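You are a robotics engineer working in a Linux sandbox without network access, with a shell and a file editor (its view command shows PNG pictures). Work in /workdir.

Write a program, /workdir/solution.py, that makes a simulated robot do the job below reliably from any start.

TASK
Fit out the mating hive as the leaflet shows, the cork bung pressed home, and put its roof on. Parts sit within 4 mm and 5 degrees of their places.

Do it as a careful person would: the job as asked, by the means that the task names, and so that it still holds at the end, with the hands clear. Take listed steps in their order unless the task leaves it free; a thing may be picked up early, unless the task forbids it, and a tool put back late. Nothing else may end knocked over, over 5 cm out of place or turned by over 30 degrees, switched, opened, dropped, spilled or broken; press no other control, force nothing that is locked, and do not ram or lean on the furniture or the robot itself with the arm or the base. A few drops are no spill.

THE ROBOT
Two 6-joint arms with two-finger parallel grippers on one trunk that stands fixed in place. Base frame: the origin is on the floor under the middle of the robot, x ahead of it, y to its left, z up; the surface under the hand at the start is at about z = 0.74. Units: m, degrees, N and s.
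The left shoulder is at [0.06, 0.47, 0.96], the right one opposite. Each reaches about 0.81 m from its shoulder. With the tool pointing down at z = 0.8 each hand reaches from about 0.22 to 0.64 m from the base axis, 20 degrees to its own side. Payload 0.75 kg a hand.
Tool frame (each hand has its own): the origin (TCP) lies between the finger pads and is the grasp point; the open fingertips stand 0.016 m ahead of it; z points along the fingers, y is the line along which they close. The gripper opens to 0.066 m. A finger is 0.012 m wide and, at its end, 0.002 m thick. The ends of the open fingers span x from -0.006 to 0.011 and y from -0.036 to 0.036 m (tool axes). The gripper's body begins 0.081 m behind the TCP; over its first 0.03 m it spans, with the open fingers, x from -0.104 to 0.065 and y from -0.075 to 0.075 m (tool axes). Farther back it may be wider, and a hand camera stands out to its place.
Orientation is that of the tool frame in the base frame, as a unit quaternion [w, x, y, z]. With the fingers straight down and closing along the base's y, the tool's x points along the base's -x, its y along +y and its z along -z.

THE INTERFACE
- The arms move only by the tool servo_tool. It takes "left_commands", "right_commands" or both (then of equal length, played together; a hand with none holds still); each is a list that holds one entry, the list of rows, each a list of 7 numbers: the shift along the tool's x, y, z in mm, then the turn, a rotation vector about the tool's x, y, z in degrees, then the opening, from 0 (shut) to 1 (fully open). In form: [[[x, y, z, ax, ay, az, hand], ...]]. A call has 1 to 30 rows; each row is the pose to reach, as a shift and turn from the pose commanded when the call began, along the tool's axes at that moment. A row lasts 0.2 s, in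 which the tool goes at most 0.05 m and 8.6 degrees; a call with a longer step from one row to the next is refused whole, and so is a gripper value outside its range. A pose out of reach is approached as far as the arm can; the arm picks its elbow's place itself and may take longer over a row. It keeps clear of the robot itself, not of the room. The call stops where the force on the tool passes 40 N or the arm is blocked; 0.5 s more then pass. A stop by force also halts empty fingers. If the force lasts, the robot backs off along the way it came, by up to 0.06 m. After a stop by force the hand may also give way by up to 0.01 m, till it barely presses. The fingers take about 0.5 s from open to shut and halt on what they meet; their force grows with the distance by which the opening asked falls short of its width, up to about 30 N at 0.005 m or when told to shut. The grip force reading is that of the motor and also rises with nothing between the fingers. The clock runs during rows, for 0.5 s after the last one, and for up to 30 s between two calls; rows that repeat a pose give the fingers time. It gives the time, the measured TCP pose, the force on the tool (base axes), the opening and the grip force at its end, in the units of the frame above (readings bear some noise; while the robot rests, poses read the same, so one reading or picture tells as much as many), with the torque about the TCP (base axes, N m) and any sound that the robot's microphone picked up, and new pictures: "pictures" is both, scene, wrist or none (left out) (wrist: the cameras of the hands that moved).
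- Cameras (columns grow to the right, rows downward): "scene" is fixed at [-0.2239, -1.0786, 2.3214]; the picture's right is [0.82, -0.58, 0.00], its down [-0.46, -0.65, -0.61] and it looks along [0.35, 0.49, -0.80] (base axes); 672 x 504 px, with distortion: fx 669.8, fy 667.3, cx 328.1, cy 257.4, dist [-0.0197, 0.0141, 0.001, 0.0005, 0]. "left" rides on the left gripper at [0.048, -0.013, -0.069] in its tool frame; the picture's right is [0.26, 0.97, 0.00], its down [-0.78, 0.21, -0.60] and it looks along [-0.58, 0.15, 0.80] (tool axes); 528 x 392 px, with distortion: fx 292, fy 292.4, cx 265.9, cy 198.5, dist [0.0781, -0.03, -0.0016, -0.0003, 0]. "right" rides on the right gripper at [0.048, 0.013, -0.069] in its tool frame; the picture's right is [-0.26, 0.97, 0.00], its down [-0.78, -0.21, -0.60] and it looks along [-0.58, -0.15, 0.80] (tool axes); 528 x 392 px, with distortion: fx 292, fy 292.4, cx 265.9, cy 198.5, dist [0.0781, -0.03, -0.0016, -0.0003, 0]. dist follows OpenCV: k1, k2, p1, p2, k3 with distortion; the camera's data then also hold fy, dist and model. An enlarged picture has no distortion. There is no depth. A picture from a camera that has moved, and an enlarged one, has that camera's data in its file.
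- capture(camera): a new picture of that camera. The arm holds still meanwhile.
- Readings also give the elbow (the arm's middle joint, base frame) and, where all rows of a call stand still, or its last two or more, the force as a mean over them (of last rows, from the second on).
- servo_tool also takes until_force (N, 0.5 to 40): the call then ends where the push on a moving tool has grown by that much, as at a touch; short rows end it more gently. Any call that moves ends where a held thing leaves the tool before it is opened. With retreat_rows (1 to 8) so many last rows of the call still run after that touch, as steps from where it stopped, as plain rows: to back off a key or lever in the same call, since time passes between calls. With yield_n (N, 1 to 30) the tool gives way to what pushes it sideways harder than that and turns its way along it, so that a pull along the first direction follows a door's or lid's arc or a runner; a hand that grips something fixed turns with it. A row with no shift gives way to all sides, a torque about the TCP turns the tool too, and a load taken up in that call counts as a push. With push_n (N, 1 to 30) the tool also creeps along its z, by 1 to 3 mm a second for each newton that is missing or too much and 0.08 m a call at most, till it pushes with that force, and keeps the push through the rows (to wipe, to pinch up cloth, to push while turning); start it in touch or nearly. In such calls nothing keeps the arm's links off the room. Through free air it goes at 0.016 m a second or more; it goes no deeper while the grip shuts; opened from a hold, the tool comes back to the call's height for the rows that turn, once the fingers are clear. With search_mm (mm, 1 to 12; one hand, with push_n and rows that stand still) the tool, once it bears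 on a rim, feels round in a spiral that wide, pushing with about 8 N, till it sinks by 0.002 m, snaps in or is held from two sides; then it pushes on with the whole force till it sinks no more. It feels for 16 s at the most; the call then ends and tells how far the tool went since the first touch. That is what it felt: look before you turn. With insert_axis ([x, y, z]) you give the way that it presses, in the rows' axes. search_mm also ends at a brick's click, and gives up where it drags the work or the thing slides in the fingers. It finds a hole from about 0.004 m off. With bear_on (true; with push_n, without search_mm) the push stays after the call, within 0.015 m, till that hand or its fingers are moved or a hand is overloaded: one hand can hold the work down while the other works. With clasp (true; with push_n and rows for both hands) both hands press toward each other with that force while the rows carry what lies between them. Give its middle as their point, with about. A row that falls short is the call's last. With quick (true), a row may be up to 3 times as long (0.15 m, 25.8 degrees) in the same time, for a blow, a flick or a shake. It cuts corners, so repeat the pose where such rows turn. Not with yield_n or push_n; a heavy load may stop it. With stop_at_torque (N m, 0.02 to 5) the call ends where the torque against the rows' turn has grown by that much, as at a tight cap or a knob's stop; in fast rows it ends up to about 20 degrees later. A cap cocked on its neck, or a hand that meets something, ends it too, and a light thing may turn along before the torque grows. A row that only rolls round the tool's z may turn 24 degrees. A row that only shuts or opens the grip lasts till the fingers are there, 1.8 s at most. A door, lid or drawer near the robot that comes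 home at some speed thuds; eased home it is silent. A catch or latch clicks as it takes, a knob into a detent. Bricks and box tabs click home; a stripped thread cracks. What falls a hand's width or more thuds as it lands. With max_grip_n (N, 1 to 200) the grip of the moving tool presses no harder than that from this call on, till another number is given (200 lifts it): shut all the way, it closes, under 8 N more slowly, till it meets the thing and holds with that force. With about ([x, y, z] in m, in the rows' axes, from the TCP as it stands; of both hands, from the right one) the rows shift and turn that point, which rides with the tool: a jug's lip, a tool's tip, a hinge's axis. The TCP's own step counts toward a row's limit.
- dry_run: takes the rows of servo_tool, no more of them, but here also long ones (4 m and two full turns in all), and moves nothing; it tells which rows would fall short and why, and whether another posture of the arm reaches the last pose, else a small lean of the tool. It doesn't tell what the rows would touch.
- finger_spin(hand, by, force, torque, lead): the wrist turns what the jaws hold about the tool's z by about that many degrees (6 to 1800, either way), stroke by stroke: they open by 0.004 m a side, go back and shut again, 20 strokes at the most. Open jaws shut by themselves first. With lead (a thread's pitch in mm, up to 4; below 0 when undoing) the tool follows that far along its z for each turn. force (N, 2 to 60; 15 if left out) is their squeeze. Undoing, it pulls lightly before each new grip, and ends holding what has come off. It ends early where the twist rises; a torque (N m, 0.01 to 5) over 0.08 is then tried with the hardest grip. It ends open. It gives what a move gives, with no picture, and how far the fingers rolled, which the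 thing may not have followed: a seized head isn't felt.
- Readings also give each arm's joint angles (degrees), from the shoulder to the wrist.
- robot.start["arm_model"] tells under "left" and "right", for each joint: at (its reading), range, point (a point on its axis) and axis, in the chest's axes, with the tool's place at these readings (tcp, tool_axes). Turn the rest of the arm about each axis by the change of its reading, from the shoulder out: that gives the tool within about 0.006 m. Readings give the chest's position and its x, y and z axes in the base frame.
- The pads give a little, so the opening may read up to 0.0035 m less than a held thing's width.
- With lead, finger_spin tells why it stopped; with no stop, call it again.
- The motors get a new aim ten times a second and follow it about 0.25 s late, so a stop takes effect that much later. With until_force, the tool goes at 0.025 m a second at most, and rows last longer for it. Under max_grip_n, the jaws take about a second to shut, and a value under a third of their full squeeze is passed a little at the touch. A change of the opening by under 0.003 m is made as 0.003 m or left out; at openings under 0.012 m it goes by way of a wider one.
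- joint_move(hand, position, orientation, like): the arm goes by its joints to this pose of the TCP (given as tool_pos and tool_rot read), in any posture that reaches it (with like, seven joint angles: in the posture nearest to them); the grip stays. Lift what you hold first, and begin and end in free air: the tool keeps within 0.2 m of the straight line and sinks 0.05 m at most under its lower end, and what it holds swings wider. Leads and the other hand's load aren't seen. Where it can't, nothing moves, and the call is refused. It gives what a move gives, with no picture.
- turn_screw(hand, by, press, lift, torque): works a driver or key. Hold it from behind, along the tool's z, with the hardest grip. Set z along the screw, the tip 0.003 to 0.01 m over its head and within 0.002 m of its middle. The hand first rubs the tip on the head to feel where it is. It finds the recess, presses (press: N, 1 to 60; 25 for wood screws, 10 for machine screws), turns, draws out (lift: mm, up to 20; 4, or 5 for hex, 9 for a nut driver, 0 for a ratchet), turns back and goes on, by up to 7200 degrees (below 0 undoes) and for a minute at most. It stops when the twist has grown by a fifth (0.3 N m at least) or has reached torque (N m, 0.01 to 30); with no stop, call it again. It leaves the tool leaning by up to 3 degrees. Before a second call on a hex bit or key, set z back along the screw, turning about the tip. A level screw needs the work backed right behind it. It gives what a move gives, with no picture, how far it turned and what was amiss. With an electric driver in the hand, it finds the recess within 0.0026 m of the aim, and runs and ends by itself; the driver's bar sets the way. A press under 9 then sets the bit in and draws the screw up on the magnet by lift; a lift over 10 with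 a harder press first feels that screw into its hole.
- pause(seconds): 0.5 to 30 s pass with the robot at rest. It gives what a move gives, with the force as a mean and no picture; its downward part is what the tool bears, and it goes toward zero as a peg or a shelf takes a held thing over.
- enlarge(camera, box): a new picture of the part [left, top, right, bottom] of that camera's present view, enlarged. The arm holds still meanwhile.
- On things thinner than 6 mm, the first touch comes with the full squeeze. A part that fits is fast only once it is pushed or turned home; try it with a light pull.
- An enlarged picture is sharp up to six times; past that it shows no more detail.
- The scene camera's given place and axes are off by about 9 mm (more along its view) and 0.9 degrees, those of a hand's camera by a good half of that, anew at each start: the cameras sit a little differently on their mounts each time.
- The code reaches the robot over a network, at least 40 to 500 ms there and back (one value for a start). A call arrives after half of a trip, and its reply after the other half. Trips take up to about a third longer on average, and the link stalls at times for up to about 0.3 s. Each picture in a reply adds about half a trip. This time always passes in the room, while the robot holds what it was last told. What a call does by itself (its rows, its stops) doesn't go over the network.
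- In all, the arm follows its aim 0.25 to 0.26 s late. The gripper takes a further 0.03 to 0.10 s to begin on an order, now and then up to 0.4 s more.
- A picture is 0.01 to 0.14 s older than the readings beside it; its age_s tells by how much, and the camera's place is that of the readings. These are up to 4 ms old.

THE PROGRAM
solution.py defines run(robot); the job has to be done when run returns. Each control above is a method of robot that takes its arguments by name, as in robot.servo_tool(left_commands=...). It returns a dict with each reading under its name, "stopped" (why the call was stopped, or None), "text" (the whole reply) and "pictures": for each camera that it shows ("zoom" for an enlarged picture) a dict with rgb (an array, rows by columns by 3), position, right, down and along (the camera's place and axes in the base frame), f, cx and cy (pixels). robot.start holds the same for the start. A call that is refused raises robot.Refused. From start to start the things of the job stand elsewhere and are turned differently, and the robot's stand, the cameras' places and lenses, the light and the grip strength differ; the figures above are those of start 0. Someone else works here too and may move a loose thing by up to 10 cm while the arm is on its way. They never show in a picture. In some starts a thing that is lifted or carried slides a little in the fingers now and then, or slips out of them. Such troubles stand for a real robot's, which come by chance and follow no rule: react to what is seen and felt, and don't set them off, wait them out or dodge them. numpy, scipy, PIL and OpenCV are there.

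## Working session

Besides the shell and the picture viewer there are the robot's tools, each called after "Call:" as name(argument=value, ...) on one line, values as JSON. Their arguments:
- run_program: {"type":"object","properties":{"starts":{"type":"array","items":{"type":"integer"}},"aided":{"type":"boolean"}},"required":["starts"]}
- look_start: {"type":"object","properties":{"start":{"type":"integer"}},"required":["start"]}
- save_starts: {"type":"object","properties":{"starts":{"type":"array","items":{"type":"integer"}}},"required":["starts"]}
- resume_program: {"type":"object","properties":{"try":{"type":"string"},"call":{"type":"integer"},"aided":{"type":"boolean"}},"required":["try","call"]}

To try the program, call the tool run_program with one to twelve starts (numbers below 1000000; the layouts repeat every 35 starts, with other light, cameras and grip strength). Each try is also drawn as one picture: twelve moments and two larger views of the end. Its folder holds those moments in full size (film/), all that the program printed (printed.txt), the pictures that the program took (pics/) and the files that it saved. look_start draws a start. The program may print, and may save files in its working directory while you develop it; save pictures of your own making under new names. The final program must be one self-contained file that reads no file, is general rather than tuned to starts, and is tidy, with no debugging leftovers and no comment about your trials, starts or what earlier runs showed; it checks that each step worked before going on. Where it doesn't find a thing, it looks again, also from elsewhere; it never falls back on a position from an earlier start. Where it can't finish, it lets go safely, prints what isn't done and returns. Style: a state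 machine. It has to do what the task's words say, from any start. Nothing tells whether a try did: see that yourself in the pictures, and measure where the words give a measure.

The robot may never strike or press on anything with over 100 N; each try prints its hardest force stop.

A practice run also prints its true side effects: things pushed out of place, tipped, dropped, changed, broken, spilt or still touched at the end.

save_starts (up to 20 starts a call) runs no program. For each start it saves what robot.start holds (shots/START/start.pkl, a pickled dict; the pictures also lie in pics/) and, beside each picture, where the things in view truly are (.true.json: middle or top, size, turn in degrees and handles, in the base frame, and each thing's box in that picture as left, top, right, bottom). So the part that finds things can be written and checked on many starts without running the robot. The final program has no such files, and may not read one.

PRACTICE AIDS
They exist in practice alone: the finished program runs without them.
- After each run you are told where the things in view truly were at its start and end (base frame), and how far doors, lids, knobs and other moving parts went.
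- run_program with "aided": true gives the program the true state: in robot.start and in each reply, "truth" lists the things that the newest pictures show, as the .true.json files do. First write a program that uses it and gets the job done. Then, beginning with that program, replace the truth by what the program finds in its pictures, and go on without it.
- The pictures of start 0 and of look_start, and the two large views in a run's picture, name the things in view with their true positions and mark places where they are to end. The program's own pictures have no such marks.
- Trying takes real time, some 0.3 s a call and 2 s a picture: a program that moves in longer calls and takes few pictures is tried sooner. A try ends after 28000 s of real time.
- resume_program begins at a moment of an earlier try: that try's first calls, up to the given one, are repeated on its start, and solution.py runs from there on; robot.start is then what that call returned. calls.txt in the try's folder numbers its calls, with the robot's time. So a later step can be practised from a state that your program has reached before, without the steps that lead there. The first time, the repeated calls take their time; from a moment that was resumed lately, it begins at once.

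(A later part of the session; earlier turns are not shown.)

```bash
cd /workdir && cat build.py dev/hooks.py dev/aided.py dev/truth.py dev/offline.py dev/fake.py dev/ed.py pics.py dev/x_collect.py
```

```text
"""build.py [hooks files...] : src/*.py (+hooks) -> solution.py ; always also dev/hive.py (no hooks)"""
import sys,glob
src=''.join(open(f).read() for f in sorted(glob.glob('/workdir/src/[a-z]_*.py')))
open('/workdir/dev/hive.py','w').write(src)
if len(sys.argv)>1:
    extra=''.join('\n\n'+open(f).read() for f in sys.argv[1:] if f!='final')
    open('/workdir/solution.py','w').write(src+extra)
    print('solution.py',(src+extra).count('\n'),'lines')
# ======== development hooks (not part of the final program)
import pickle, time, traceback
np.set_printoptions(precision=1, suppress=True, linewidth=200)
LOG, PICS, TRUTH, DEV = [], [], {}, {}
def log(*a):
    LOG.append('%4d %6.1f ' % (DEV.get('calls', 0), DEV.get('time', 0)) + ' '.join(str(x) for x in a))
def deg6(t): return np.r_[t[:3], np.degrees(t[3:])]
class Spy:
    def __init__(self, robot):
        self._r, self.start, self.Refused = robot, robot.start, robot.Refused
        self.note(robot.start)
    def note(self, r):
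        if r.get('truth'):
            DEV['truth'] = r['truth']
            names = {t['name'] for t in r['truth']}
            for n in names: TRUTH[n] = [t for t in r['truth'] if t['name'] == n] + [t for t in TRUTH.get(n, [])[sum(t['name'] == n for t in r['truth']):]]
        DEV['time'] = r.get('time_s', DEV.get('time', 0)); DEV['reply'] = r
        if 'left_tool_pos' in r: DEV['move'] = r
    def __getattr__(self, name):
        def call(**k):
            DEV['calls'] = DEV.get('calls', 0) + 1
            r = getattr(self._r, name)(**k); self.note(r)
            if r.get('stopped'): log('STOPPED', name, r['stopped'])
            for line in str(r.get('text', '')).splitlines():
                if any(w in line.lower() for w in ('sound', 'heard', 'short', 'slid', 'left the')): log('TEXT', line[:200])
            return r
        return call
def truth_error(thing):
    c = [true_pose(t) for t in DEV.get('truth', []) if NAMES.get(t['name']) == thing.name]
    if not c: return ''
    m = lambda T: apply(T, CENTRE[thing.name])[0]
    T = min(c, key=lambda T: norm(m(T) - m(thing.pose)))
    t = [t for t in DEV['truth'] if NAMES.get(t['name']) == thing.name and np.allclose(true_pose(t), T)][0]
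    return 'vs truth %s tilt %s/%.0f' % (m(thing.pose) - m(T), t['tilt'], np.degrees(np.arccos(np.clip(thing.pose[2, 2], -1, 1))))
def overlay(view, items, label):
    if not PICS or PICS[-1]['view'] is not view:
        if PICS: PICS[-1]['view'] = None
        PICS.append(dict(view=view, jpg=cv2.imencode('.jpg', np.ascontiguousarray(view.rgb[..., ::-1]).astype(np.uint8), [1, 93])[1], focal=view.focal, centre=view.centre, dots=[], label=[], call=DEV.get('calls'), fits=[]))
    PICS[-1]['dots'] += items; PICS[-1]['label'].append(label)
_follow, _match = Eyes.follow, View.match
def match(self, shape, M, covariance, bodies):
    m = _match(self, shape, M, covariance, bodies); DEV.setdefault('scores', []).append('%.2f/%.0f' % (m.score, surprise(M, m.pose, covariance)) if m else '-'); DEV['match'] = m
    return m
def follow(self, name, view, thing):
    cam = self.cameras[name]; before = thing.seen_from(cam)[0]; doubt = thing.doubt(cam); DEV['scores'] = []
    r = _follow(self, name, view, thing); M = thing.seen_from(cam)[0]
    index = view.samples(thing.shape, M, self.screens(name, thing))
    overlay(view, [(view.pixels(apply(M, thing.shape.points[index])).astype(np.float16), r)], '%s %s' % (thing.name, DEV['scores']))
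    PICS[-1]['fits'].append(dict(name=thing.name, before=before, after=M, doubt=doubt, camera=name, C=cam.pose, result=r, others=[(t.name, t.pose) for t in self.cell.things if t.known and t is not thing], arms=[(a.q, a.opening, a.tool.pose) for a in self.cell.arms]))
    log('  pic', len(PICS) - 1, name, thing.name, r, *DEV['scores'], 'len %.0f' % thing.shape.lengths[index].sum(), 'moved', deg6(log6(inv(before) @ M)), truth_error(thing))
    return r
Eyes.follow, View.match = follow, match
def traced(cls, name, text=None):
    f = getattr(cls, name)
    def g(self, *a, **k):
        t = time.process_time(); r = f(self, *a, **k)
        if text: log(text(self, r, *a), '(%.1fs)' % (time.process_time() - t) if time.process_time() - t > 2 else '')
        return r
    g.__name__ = name; setattr(cls, name, g)
def lean(g): return np.degrees(np.arccos(-g.tool[2, 2]))
def show(legs):
    f = lambda l: '%s%d>%s' % (l.arm.side[0].upper(), round(lean(l.grip)), 'air' if l.site.gates is None else l.site.base.name if l.site.base else '(%d,%d)' % tuple(l.site.local[:2, 3]))
    return ' '.join(map(f, legs)) if legs else 'NONE'
traced(Planner, 'plan', lambda s, r, thing, goals: 'PLAN %s %.1f %s' % (thing.name, r[0], show(r[1])))
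traced(Arm, 'settle', lambda s, r, T, *a: '    settle %s miss %.1f' % (s.side, s.miss(T)))
traced(Arm, 'swing', lambda s, r, p, *a: '    swing %s off %s' % (s.side, s.q - p[-1]))
traced(Arm, 'set_jaws', lambda s, r, o, *a: '    jaws %s %.0f -> %.1f force %s' % (s.side, o, s.opening, DEV['move'][s.side + '_finger_force']))
traced(Eyes, 'calibrate', lambda s, r, arm: 'calibrate %s %s %s %s' % (arm.side, r, DEV['scores'][-1], deg6(log6(inv(arm.mount) @ arm.camera.local))))
traced(Job, 'lower', lambda s, r, arm, h: '  lower %.1f %s at %s' % (h, r, deg6(log6(inv(s.site.pose) @ s.thing.pose))))
traced(Job, 'check_hold', lambda s, r, arm: '  in hand %s' % deg6(log6(inv(PINCH) @ arm.held.local @ arm.grip.tool @ PINCH)))
traced(Job, 'release', lambda s, r: 'RELEASED %s off %s' % (s.thing.name, deg6(log6(inv(s.site.pose) @ s.thing.pose))))
def stated(name):
    f = getattr(Job, name)
    def g(self, *a):
        log('==', name, self.thing.name if self.thing else '', *a); return f(self, *a)
    setattr(Job, name, g)
for _n in ('reach', 'grasp', 'carry', 'insert', 'release', 'recover', 'finish'): stated(_n)
def run(robot):
    job = None
    try:
        job = Job(Spy(robot)); DEV['job'] = job
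        DEV.get('main', Job.run)(job)
    except BaseException:
        log(traceback.format_exc()); print(traceback.format_exc()[-300:])
    finally:
        for p in PICS: p['view'] = None
        open('log.txt', 'w').write('\n'.join(LOG)); pickle.dump(dict(pics=PICS, data=DEV.get('data')), open('log.pkl', 'wb'))
        print('fitted', len(job.fitted) if job else None, 'calls', DEV.get('calls'), 'cpu %.0f' % time.process_time())
def cheat_survey(self):
    cell = self.cell
    for arm in cell.arms: cell.park(arm)
    for n in ('scene', 'left', 'right'): cell.robot.capture(camera=n)
    truth = [t for l in TRUTH.values() for t in l if t['name'] in NAMES]
    for t in sorted(truth, key=lambda t: t['name'] != 'frame stand'):
        n = NAMES[t['name']]; T = true_pose(t)
        free = [x for x in cell.things if x.name == n and not x.known]
        if not free: continue
        if n in ('frame', 'excluder'):
            x = (inv(cell.stand.pose) @ T)[0, 3]
            free[0].rest(Site(cell.stand, shift(min(STAND_SLOTS, key=lambda s: abs(s - x)), 0, BAR_TOP), (111, 13)), 0.8)
        else:
            T[2, 3] = BENCH if T[2, 2] > 0.99 else T[2, 3]
            free[0].rest(Site(None, T, ()), 2)
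    log('unknown', [t.name for t in cell.things if not t.known])
    cell.bound_room()
    for n in ('left', 'right', 'scene'):
        for t in (cell.box, cell.parts[-1], cell.parts[0], cell.parts[8]):
            if t.known: self.eyes.look(n, t)
Finder.survey = cheat_survey
NAMES={'hive box':'box','frame stand':'stand','syrup feeder':'feeder','feeder float':'float','entrance slide':'slide','crown board':'crown board','queen cage':'cage','hive roof':'roof','cork bung':'cork','slotted block':'block','comb frame':'frame','queen excluder':'excluder'}
CENTRE={'box':(0,-15,65.25),'stand':(0,0,62.25),'feeder':(0,0,22),'float':(0,0,18),'slide':(0,-13,42),'crown board':(0,0,11.9),'cage':(0,0,33.5),'roof':(0,0,31),'cork':(0,0,10.8),'block':(0,0,17.5),'frame':(0,0,-50.15),'excluder':(0,0,-54.5)}
def true_pose(t):
    n=NAMES[t['name']]; tilt=t['tilt']
    if n=='slide' and tilt==90: tilt=-90
    return shift(*np.array(t['centre'])*1000)@turn('z',t['yaw'])@turn('x',tilt if tilt and abs(tilt)>20 else 0)@shift(*-np.array(CENTRE[n],float))
"""offline.py START : run solution.py's logic on a perfect kinematic stand-in (looks always succeed)"""
import sys,pickle,types,os; sys.path[:0]=['/workdir']
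import solution as S, numpy as np
from solution import *
LAY=pickle.load(open('/workdir/dev/layouts.pkl','rb'))
class Fake:
    class Refused(Exception): pass
    def __init__(s,n):
        s.start=pickle.load(open(f'/workdir/shots/{n}/start.pkl','rb')); s.start['truth']=LAY[n]; s.r={k:v for k,v in s.start.items() if k!='truth'}; s.r['stopped']=None; s.r['text']=''
    def capture(s,camera): return dict(pictures=s.start['pictures'])
    def servo_tool(s,**k):
        job=DEV['job']
        for arm in job.cell.arms:
            rows=k.get(arm.side+'_commands')
            if not rows: continue
            R=np.array(rows[0]); assert len(R)<=30
            P=[EYE4]+[exp6(np.r_[r[:3],np.radians(r[3:6])]) for r in R]
            for a,b in zip(P,P[1:]): assert apart(a,b)[0]<50 and apart(a,b)[1]<8.6,apart(a,b)
            q=arm.q.copy(); C=joint_frames(arm.aim)[-1]
            for p in P[1:]:
                aim=joint_angles(C@p); m,h=arm.play(q)
                for _ in range(3): q=np.clip(q,aim-m-h,aim-m+h); m,h=arm.play(q)
            T=arm.shoulder@joint_frames(q)[-1]; x,y,z,w=Rotation.from_matrix(T[:3,:3]).as_quat()
            s.r[arm.side+'_tool_pos']=T[:3,3]/1000; s.r[arm.side+'_tool_rot']=[w,x,y,z]
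            s.r[arm.side+'_opening']=R[-1,6]*.066 if R[-1,6]>0 else (arm.grip.width-1)/1000
            s.r['time_s']+=len(R)*.2+.5
        return dict(s.r)
Eyes.look=lambda *a:True; Eyes.calibrate=lambda *a:True
os.makedirs('/tmp/off',exist_ok=True); os.chdir('/tmp/off')
for n in sys.argv[1:]:
    LOG.clear(); TRUTH.clear(); DEV['calls']=0; S.run(Fake(int(n))); os.rename('log.txt',f'log{n}.txt'); print(n,DEV['time'])
from util import *
import types
LAY=pickle.load(open('/workdir/dev/layouts.pkl','rb'))
def populate(cell,truth):
    for t in sorted(truth,key=lambda t:t['name']!='frame stand'):
        n=NAMES[t['name']]; T=true_pose(t)
        free=[x for x in cell.things if x.name==n and not x.known]
        if not free or any(x.name==n and x.known and norm(x.pose[:3,3]-T[:3,3])<15 for x in cell.things): continue
        if n in('frame','excluder') and cell.stand.known: free[0].rest(Site(cell.stand,inv(cell.stand.pose)@T,(111,13)),1)
        else: free[0].rest(Site(None,T,()),1)
    cell.bound_room()
def make(s):
    robot=types.SimpleNamespace(start=pickle.load(open(f'/workdir/shots/{s}/start.pkl','rb')))
    cell=Cell(robot); truth=list(LAY[s]); names=[t['name'] for t in truth]
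    if 'frame stand' not in names: truth.append(dict(name='frame stand',centre=[.5,.22,.802],yaw=-90,tilt=0))
    populate(cell,truth)
    for k,x in enumerate([t for t in cell.things if t.name in('frame','excluder')]):
        if not x.known:
            for sl in STAND_SLOTS[::1 if x.name=='frame' else -1]:
                if all(norm(y.local[:3,3]-(sl,0,BAR_TOP))>15 for y in cell.things if y.parent is cell.stand): x.rest(Site(cell.stand,shift(sl,0,BAR_TOP),(111,13)),1); break
    for x in cell.things:
        if not x.known:
            for X,Y in [(370,-470),(400,-420),(350,-560),(410,-560),(330,-400),(330,-640),(330,-250),(330,-120),(450,-350)]:
                T=shift(X,Y,BENCH)@turn('z',-90)
                if clearance(apply(T,x.shape.probes),0.,cell.bodies())>12: x.rest(Site(None,T,()),1); break
    return cell
def lean(g): return np.degrees(np.arccos(-g.tool[2,2]))
def show(legs):
    if not legs: return 'NONE'
    f=lambda l:'%s%d>%s'%(l.arm.side[0].upper(),round(lean(l.grip)),'air' if l.site.gates is None else l.site.base.name if l.site.base else '(%d,%d)'%tuple(l.site.local[:2,3]))
    return ' '.join(map(f,legs))
def sub(f,*pairs):
    s=open('/workdir/src/'+f).read()
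    for a,b in zip(pairs[::2],pairs[1::2]):
        assert s.count(a)==1,(f,a,s.count(a)); s=s.replace(a,b)
    open('/workdir/src/'+f,'w').write(s)
"""pics.py RUN first last|list [cols scale] : overlays of logged looks -> pics/a.png"""
import sys,pickle,glob,cv2,numpy as np
from mont import mont
d=glob.glob('/workdir/runs/%s*'%sys.argv[1]); d=[x for x in d if x.endswith(sys.argv[1])] or d
P=pickle.load(open(d[0]+'/log.pkl','rb'))['pics']
ks=[k for a in sys.argv[2].split(',') for k in (range(int(a.split('-')[0]),int(a.split('-')[1])+1) if '-' in a else [int(a)]) if k<len(P)]
cols=int(sys.argv[3]) if len(sys.argv)>3 else 4; sc=float(sys.argv[4]) if len(sys.argv)>4 else .9
ims=[]
for k in ks:
    im=cv2.imdecode(P[k]['jpg'],1); f=sc*528/im.shape[1]; im=cv2.resize(im,None,fx=f,fy=f,interpolation=cv2.INTER_AREA if f<1 else cv2.INTER_CUBIC)
    for n,(uv,r) in enumerate(P[k]['dots'] if len(sys.argv)<6 else []):
        for u,v in (uv.astype(float)+.5)*f-.5: cv2.circle(im,(int(u*16),int(v*16)),10,[(0,255,0),(255,255,0),(255,0,255)][n%3] if r else (0,0,255),-1,cv2.LINE_AA,4)
    ims.append(im)
mont(ims,'/workdir/pics/a.png',cols,['%d %s'%(k,' '.join(P[k]['label']).replace("'",'')[:48]) for k in ks])
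def collect(job):
    cell, eyes = job.cell, job.eyes; data = DEV['data'] = []
    for arm in cell.arms: eyes.calibrate(arm)
    def keep(name, view, tag):
        data.append(dict(camera=name, tag=tag, jpg=cv2.imencode('.jpg', np.ascontiguousarray(view.rgb[..., ::-1]).astype(np.uint8), [1, 96])[1], focal=view.focal, centre=view.centre, q=[a.q for a in cell.arms], C=eyes.cameras[name].pose, truth=DEV.get('truth')))
    left, right = cell.arms
    for arm, y in ((right, -620), (left, 130), (left, 400), (right, -370), (right, -120)):
        eyes.overlook(arm, np.array([480, y, BENCH]), 420)
        keep(arm.side, eyes.shoot(arm.side), ('full', y))
        for x in (380, 620):
            keep(arm.side, eyes.shoot(arm.side, apply(inv(arm.camera.pose), cuboid(x - 130, x + 130, y - 150, y + 150, BENCH, BENCH + 30))), ('tile', y, x))
    for arm in cell.arms: cell.park(arm)
    keep('scene', eyes.shoot('scene'), ('full', 0))
    data.append(dict(mounts=[a.camera.local for a in cell.arms], start={k: v for k, v in cell.robot.start.items()}))
DEV['main'] = collect
```

View /workdir/start0/pics/000_scene.png

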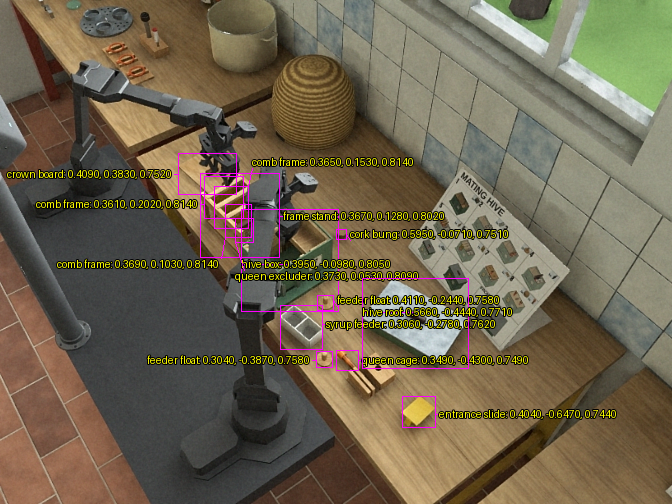

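```bash
cd /workdir && ls runs && ls runs/011_start8 && grep -v "^ *[0-9]* *[0-9.]*     \(settle\|swing\)" runs/011_start8/log.txt | cut -c1-190 | sed -n '1,60p'; cat dev/t_find2.py dev/t_find.py
```

```text
002_start0
003_start0
004_start1
006_start4
007_start11
007_start15
007_start8
008_start39
008_start4
009_start1
009_start2
009_start37
010_start11
010_start8
011_start8
012_start35
012_start36
012_start38
012_start40
012_start41
012_start42
012_start44
012_start45
012_start48
012_start49
012_start52
012_start54
calls.txt
film
film.png
log.pkl
log.txt
pics
printed.txt
solution.py
   1    0.0 calibrate left True 0.81/3 [-3.6  3.3  3.8  0.  -0.2  0. ] 
   2    0.0 calibrate right True 0.78/2 [ 4.1  0.6 -4.1  0.  -0.   0.1] 
   7   10.2 unknown []
   8   10.2   pic 0 left crown board True 0.72/3 0.72/3 len 786 moved [-11.1   9.4 -14.    2.3   0.7  -2.7] vs truth [ 0.  -0.2 -0.1] tilt 0/0
   9   10.2   pic 1 right roof True 0.78/4 0.78/3 len 1364 moved [-10.5   5.  -18.    0.2   1.9  -0.5] vs truth [-0.   0.2 -0. ] tilt 0/0
  10   10.2   pic 2 scene box True 0.66/3 0.66/3 len 6006 moved [ -9.2 -33.6  -5.9  -1.1   0.3   0.1] vs truth [-0.4  0.1  0.2] tilt 0/0
  11   10.2   pic 3 scene roof True 0.79/24 0.79/17 len 1981 moved [-1.   1.8 -3.6  0.5 -0.3  1.2] vs truth [-0.7 -0.3 -0. ] tilt 0/0
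  12   10.2   pic 4 scene feeder True 0.71/1 0.71/1 len 1418 moved [ 0.6 -0.8  0.1  0.  -0.1  0.4] vs truth [-0.6 -0.  -0. ] tilt 0/0
  13   10.2   pic 5 scene crown board True 0.84/1 0.84/0 len 1157 moved [ 0.3  1.2 -0.  -0.  -0.   0.6] vs truth [ 0.1  0.8 -0.1] tilt 0/0
  13   10.2 PLAN feeder 0.0 R0>box 
  13   10.2 == reach feeder
  15   22.7   pic 6 right feeder True 0.65/4 0.66/2 len 1215 moved [ 2.   2.5  1.7 -0.4 -1.1  0.5] vs truth [-0.5 -0.3  0. ] tilt 0/0
  15   22.7 == grasp feeder
  17   25.3   pic 7 right feeder True 0.66/1 0.66/1 len 1064 moved [ 0.2  0.1 -0.2  0.1 -0.1  0.1] vs truth [-0.5 -0.3  0. ] tilt 0/0
  23   34.9     jaws right 0 -> 3.0 force 31.1 
  26   38.7   pic 8 right feeder True 0.63/3 0.64/0 len 890 moved [ 0.9 -0.1 -2.4  0.1 -0.3  0. ] vs truth [ 0.   0.1 -0. ] tilt 0/0
  26   38.7   in hand [-0.7 -0.2  2.3 -0.1 -0.2 -0. ] 
  26   38.7 PLAN feeder 0.0 R0>box 
  26   38.7 == carry feeder
  29   55.6 == insert feeder
  31   57.2   pic 9 left box True 0.66/1 0.56/4 len 2966 moved [ 1.2  6.5  8.   0.7 -0.4 -0. ] vs truth [1.5 0.2 0.2] tilt 0/0
  31   57.2   pic 9 left feeder True 0.63/9 0.63/1 len 1143 moved [ 0.8 -2.2  0.1 -0.2 -1.2 -0.4] vs truth [ 1.4  1.3 -0.1] tilt 1/1
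  32   57.2   pic 10 right box True 0.71/26 0.72/2 len 606 moved [-4.  -1.7  1.  -0.3  0.5 -0.1] vs truth [1.6 0.3 0.3] tilt 0/0
  32   57.2   pic 10 right feeder True 0.65/6 0.65/0 len 848 moved [-0.3 -0.1  0.1 -0.   0.2  0.1] vs truth [ 1.6  0.5 -0.7] tilt 1/1
  35   62.8   pic 11 left box True 0.66/2 0.67/1 len 1948 moved [ 0.2  0.2 -0.   0.  -0.1  0.1] vs truth [1.5 0.3 0.3] tilt 0/0
  35   62.8   pic 11 left feeder True 0.62/9 0.65/0 len 1143 moved [ 0.4  0.1  0.2  0.   0.2 -0.1] vs truth [ 1.4 -0.6 -1.5] tilt 1/0
  36   62.8   pic 12 right box True 0.72/2 0.72/1 len 606 moved [-0.1 -0.3 -0.1 -0.1 -0.  -0.1] vs truth [1.5 0.3 0.3] tilt 0/0
  36   62.8   pic 12 right feeder True 0.64/3 0.64/0 len 890 moved [-0.1 -0.   0.1 -0.   0.1  0. ] vs truth [ 0.9  1.1 -1.1] tilt 1/0
  41   72.6   lower 42.3 True at [ 0.3 -1.2 43.  -0.   0.  -0. ] 
  43   76.2   lower -1.5 True at [ 0.1 -1.   1.3 -0.1 -0.1 -0.3] 
  43   76.2 == release feeder
  44   77.8     jaws right 9 -> 7.9 force 0.0 
  47   83.2     jaws right 66 -> 66.0 force 0.1 
  48   83.2   pic 13 right box True 0.69/4 0.69/2 len 2962 moved [-0.6 -0.6 -0.4 -0.3  0.  -0.1] vs truth [1.6 0.3 0.3] tilt 0/0
  48   83.2   pic 13 right feeder True 0.64/4 0.60/7 len 1097 moved [ 1.1 -0.2  1.5  0.1 -0.   0.1] vs truth [ 1.   0.8 -1.1] tilt 0/0
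  49   83.2   pic 14 left box True 0.70/1 0.70/1 len 2747 moved [ 0.2  0.   0.2 -0.  -0.   0. ] vs truth [1.6 0.3 0.3] tilt 0/0
  49   83.2   pic 14 left feeder True 0.71/4 0.70/0 len 926 moved [-0.5  0.1  0.6  0.1  0.1 -0.1] vs truth [ 0.9  0.4 -0.5] tilt 0/0
  49   83.2 RELEASED feeder off [ 0.7 -0.1  2.   0.2  0.1  0.1] 
  49   83.2 PLAN float 0.0 R0>box 
  49   83.2 == reach float
  51   90.2   pic 15 right float True 0.69/4 0.69/1 len 480 moved [ 3.  -4.2  0.5 -0.1  0.   0.5] vs truth [ 2.3 -1.5  0. ] tilt 0/0
  51   90.2 == grasp float
  53   92.6   pic 16 right float True 0.68/1 0.68/0 len 464 moved [-0.1  0.2 -0.1  0.   0.   0.1] vs truth [ 2.4 -1.5  0. ] tilt 0/0
  56   98.0     jaws right 0 -> 12.5 force 30.6 
  59  101.8   pic 17 right float True 0.58/1 0.55/0 len 324 moved [-0.7  0.4 -0.8  0.3 -0.3 -0. ] vs truth [ 2.  -1.5  0.1] tilt 1/0
  59  101.8   in hand [ 0.8 -0.   0.8 -0.4 -0.2  0. ] 
  59  101.8 PLAN float 0.0 R0>box 
  59  101.8 == carry float
  61  110.7 == insert float
  63  112.3   pic 18 left box True 0.75/3 0.75/3 len 1347 moved [-0.3 -0.2 -1.3 -0.1  0.1 -0. ] vs truth [1.1 0.5 0.3] tilt 0/0
  63  112.3   pic 18 left float True 0.59/4 0.59/0 len 412 moved [-1.4 -0.2 -1.3  0.   0.2 -0. ] vs truth [ 1.   0.2 -0.6] tilt 1/0
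  64  112.3   pic 19 right box True 0.72/4 0.72/1 len 1083 moved [ 1.1 -0.6 -0.5 -0.1  0.   0. ] vs truth [1.2 0.4 0.3] tilt 0/0
  64  112.3   pic 19 right float True 0.59/1 0.60/0 len 324 moved [-0.1  0.1  0.2  0.  -0.  -0.1] vs truth [0.2 0.3 0. ] tilt 1/0
  68  120.5   lower 34.0 True at [-0.2  1.1 35.3 -0.  -0.1  0.1] 
  70  124.1   lower -1.5 False at [-0.7  2.2  3.   0.6  0.2  0. ] 
  70  124.1 == release float
  71  126.6     jaws right 19 -> 18.5 force 0.1 
  74  131.6     jaws right 66 -> 66.0 force 0.2 
  75  131.6   pic 20 right box True 0.72/2 0.72/1 len 1593 moved [ 0.2 -0.5 -0.2 -0.   0.1 -0.1] vs truth [1.2 0.4 0.3] tilt 0/0
  75  131.6   pic 20 right float True 0.56/1 0.61/2 len 389 moved [ 0.8  0.9  0.4 -0.2 -0.1  0. ] vs truth [-0.3 -0.4 -3.3] tilt 0/0
from t_find import *
REC=[]
for s in map(int,sys.argv[1:]):
    cell,D,truth=survey_data(s); eyes=Eyes(cell); F=Finder(cell,eyes); t0=time.time(); cur={}; notes=[]
    for th,x in zip(cell.parts[3:7],STAND_SLOTS[::-1]): th.rest(Site(cell.stand,shift(x,0,BAR_TOP),(111,13)),.5)
    def shoot(name,points=None,margin=0):
        if points is not None:
            for d in cur['tiles']:
                v=view_of(d)
                if v.shows(points).all(): return v
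        return view_of(cur['full'])
    eyes.shoot=shoot; _try=F.try_at
    def try_at(name,view,shape,T,size):
        r=_try(name,view,shape,T,size)
        if r[1] is not None:
            n=cur['thing'].name; p=apply(eyes.cameras[name].pose@r[1].pose,shape.middle)[0]
            e=min([norm((apply(true_pose(t),shape.middle)[0]-p)[:2]) for t in truth if NAMES[t['name']]==n]+[999])
            col={k:round(float(likeness(View.read(view.tones,view.pixels(apply(r[1].pose,v))[None])-view.wood(),k).mean()),2) for k,v in shape.spots().items()}
            if size<2 or e>30 and r[0]>.45:
                im=draw(view,shape,r[1].pose,k=2); u,v=view.pixels(apply(r[1].pose,shape.middle))[0]*2; w=max(2.6*shape.radius*view.focal/apply(r[1].pose,shape.middle)[0,2],60)
                REC.append((s,n,size<2,e,r[1].score,col,cv2.resize(cv2.getRectSubPix(im,(int(2*w),int(2*w)),(u,v)),(200,200),interpolation=cv2.INTER_AREA)))
            if e>45 and r[1].score>F.SURE.get(n,.5)-.06 or e<45 and size<2 and r[1].score<F.SURE.get(n,.5)+.02: notes.append('%s%s %.2f/%.2f%s'%(n[:5],'Z'*(size<2),r[0],r[1].score,' FALSE' if e>45 else ''))
        return r
    F.try_at=try_at; _spot=F.spot
    def spot(name,view,thing,area): cur['thing']=thing; return _spot(name,view,thing,area)
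    F.spot=spot
    for k in (0,6,3,9,12):
        d=D[k]; cur.update(full=d,tiles=D[k+1:k+3]); pose_arms(cell,d); F.scan(d['camera'],500,d['tag'][1],300,0)
    res=[]
    for th in cell.things:
        if th.name in('frame','excluder'): continue
        if not th.known: res.append(th.name+' MISSING'); continue
        tt=[true_pose(t) for t in truth if NAMES[t['name']]==th.name]; m=lambda T:apply(T,th.shape.middle)[0]
        T=min(tt,key=lambda T:norm(m(T)-m(th.pose))); a=min(apart(T@S,th.pose)[1] for S in th.kind.symmetry); a=a*(th.name!='cage' or a<160)
        if norm(m(T)-m(th.pose))>12 or a>9: res.append('%s %s %.0fdeg'%(th.name,(m(th.pose)-m(T)).round(),a))
    print(s,'%.0fs'%(time.time()-t0),res,'\n     ',', '.join(notes),flush=True)
pickle.dump(REC,open('/tmp/rec%s.pkl'%sys.argv[1],'wb'))
from util import *
import types
def survey_data(s,run='012'):
    D=pickle.load(open(f'/workdir/runs/{run}_start{s}/log.pkl','rb'))['data']; tail=D.pop()
    truth={}
    for d in D:
        for t in d['truth'] or []: truth[t['name'],tuple(np.round(t['centre'],2))]=t
    cell=Cell(types.SimpleNamespace(start=tail['start']))
    for a,m in zip(cell.arms,tail['mounts']): a.camera.local=m
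    return cell,D,[t for t in truth.values() if t['name'] in NAMES]
def pose_arms(cell,d):
    for a,q in zip(cell.arms,d['q']): a.read(a.shoulder@joint_frames(q)[-1])
if __name__=='__main__':
  for s in map(int,sys.argv[1:]):
    cell,D,truth=survey_data(s); eyes=Eyes(cell); K={t.name:t for t in cell.things}
    st=K['stand'].shape; fr=K['frame'].shape
    loaded=Shape(st.solids+[(apply(shift(x,0,BAR_TOP),c),p) for x in STAND_SLOTS for c,p in (K['excluder'].shape if x==75 else fr).solids],gap=4)
    out={}; t0=time.time()
    for d in D:
        if d['tag'][0]!='full' or d['camera']=='scene': continue
        pose_arms(cell,d); view=view_of(d); C=eyes.cameras[d['camera']].pose; screens=eyes.screens(d['camera']); y=d['tag'][1]
        charts={st:Chart(view,C,screens,((260,740),(y-260,y+260)),st) for st in (1.7,4)}
        for n in ('box','stand','roof','crown board','block','feeder','slide','float','cork','cage'):
            kind=K[n].kind; shape=loaded if n=='stand' else kind.shape; step=4 if shape.radius>100 else 1.7
            tr=[apply(true_pose(t),shape.middle)[0] for t in truth if NAMES[t['name']]==n]
            for rest in kind.rests+((turn('x',41),) if n=='slide' else ()):
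                span=360//len(kind.symmetry) if rest[2,2]>.99 else 360
                span=span if span>20 else 1
                for m,T in charts[step].candidates(shape,rest,span):
                    e=min([norm((apply(T,shape.middle)[0]-p)[:2]) for p in tr]+[999])
                    out.setdefault(n,[]).append((m,e,y))
    print(s,'%.0fs'%(time.time()-t0))
    for n,v in out.items():
        v.sort(reverse=True); print('  %-7s'%n[:7],' '.join('%.2f%s'%(m,'*%d'%e if e<50 else '') for m,e,y in v[:7]))
```

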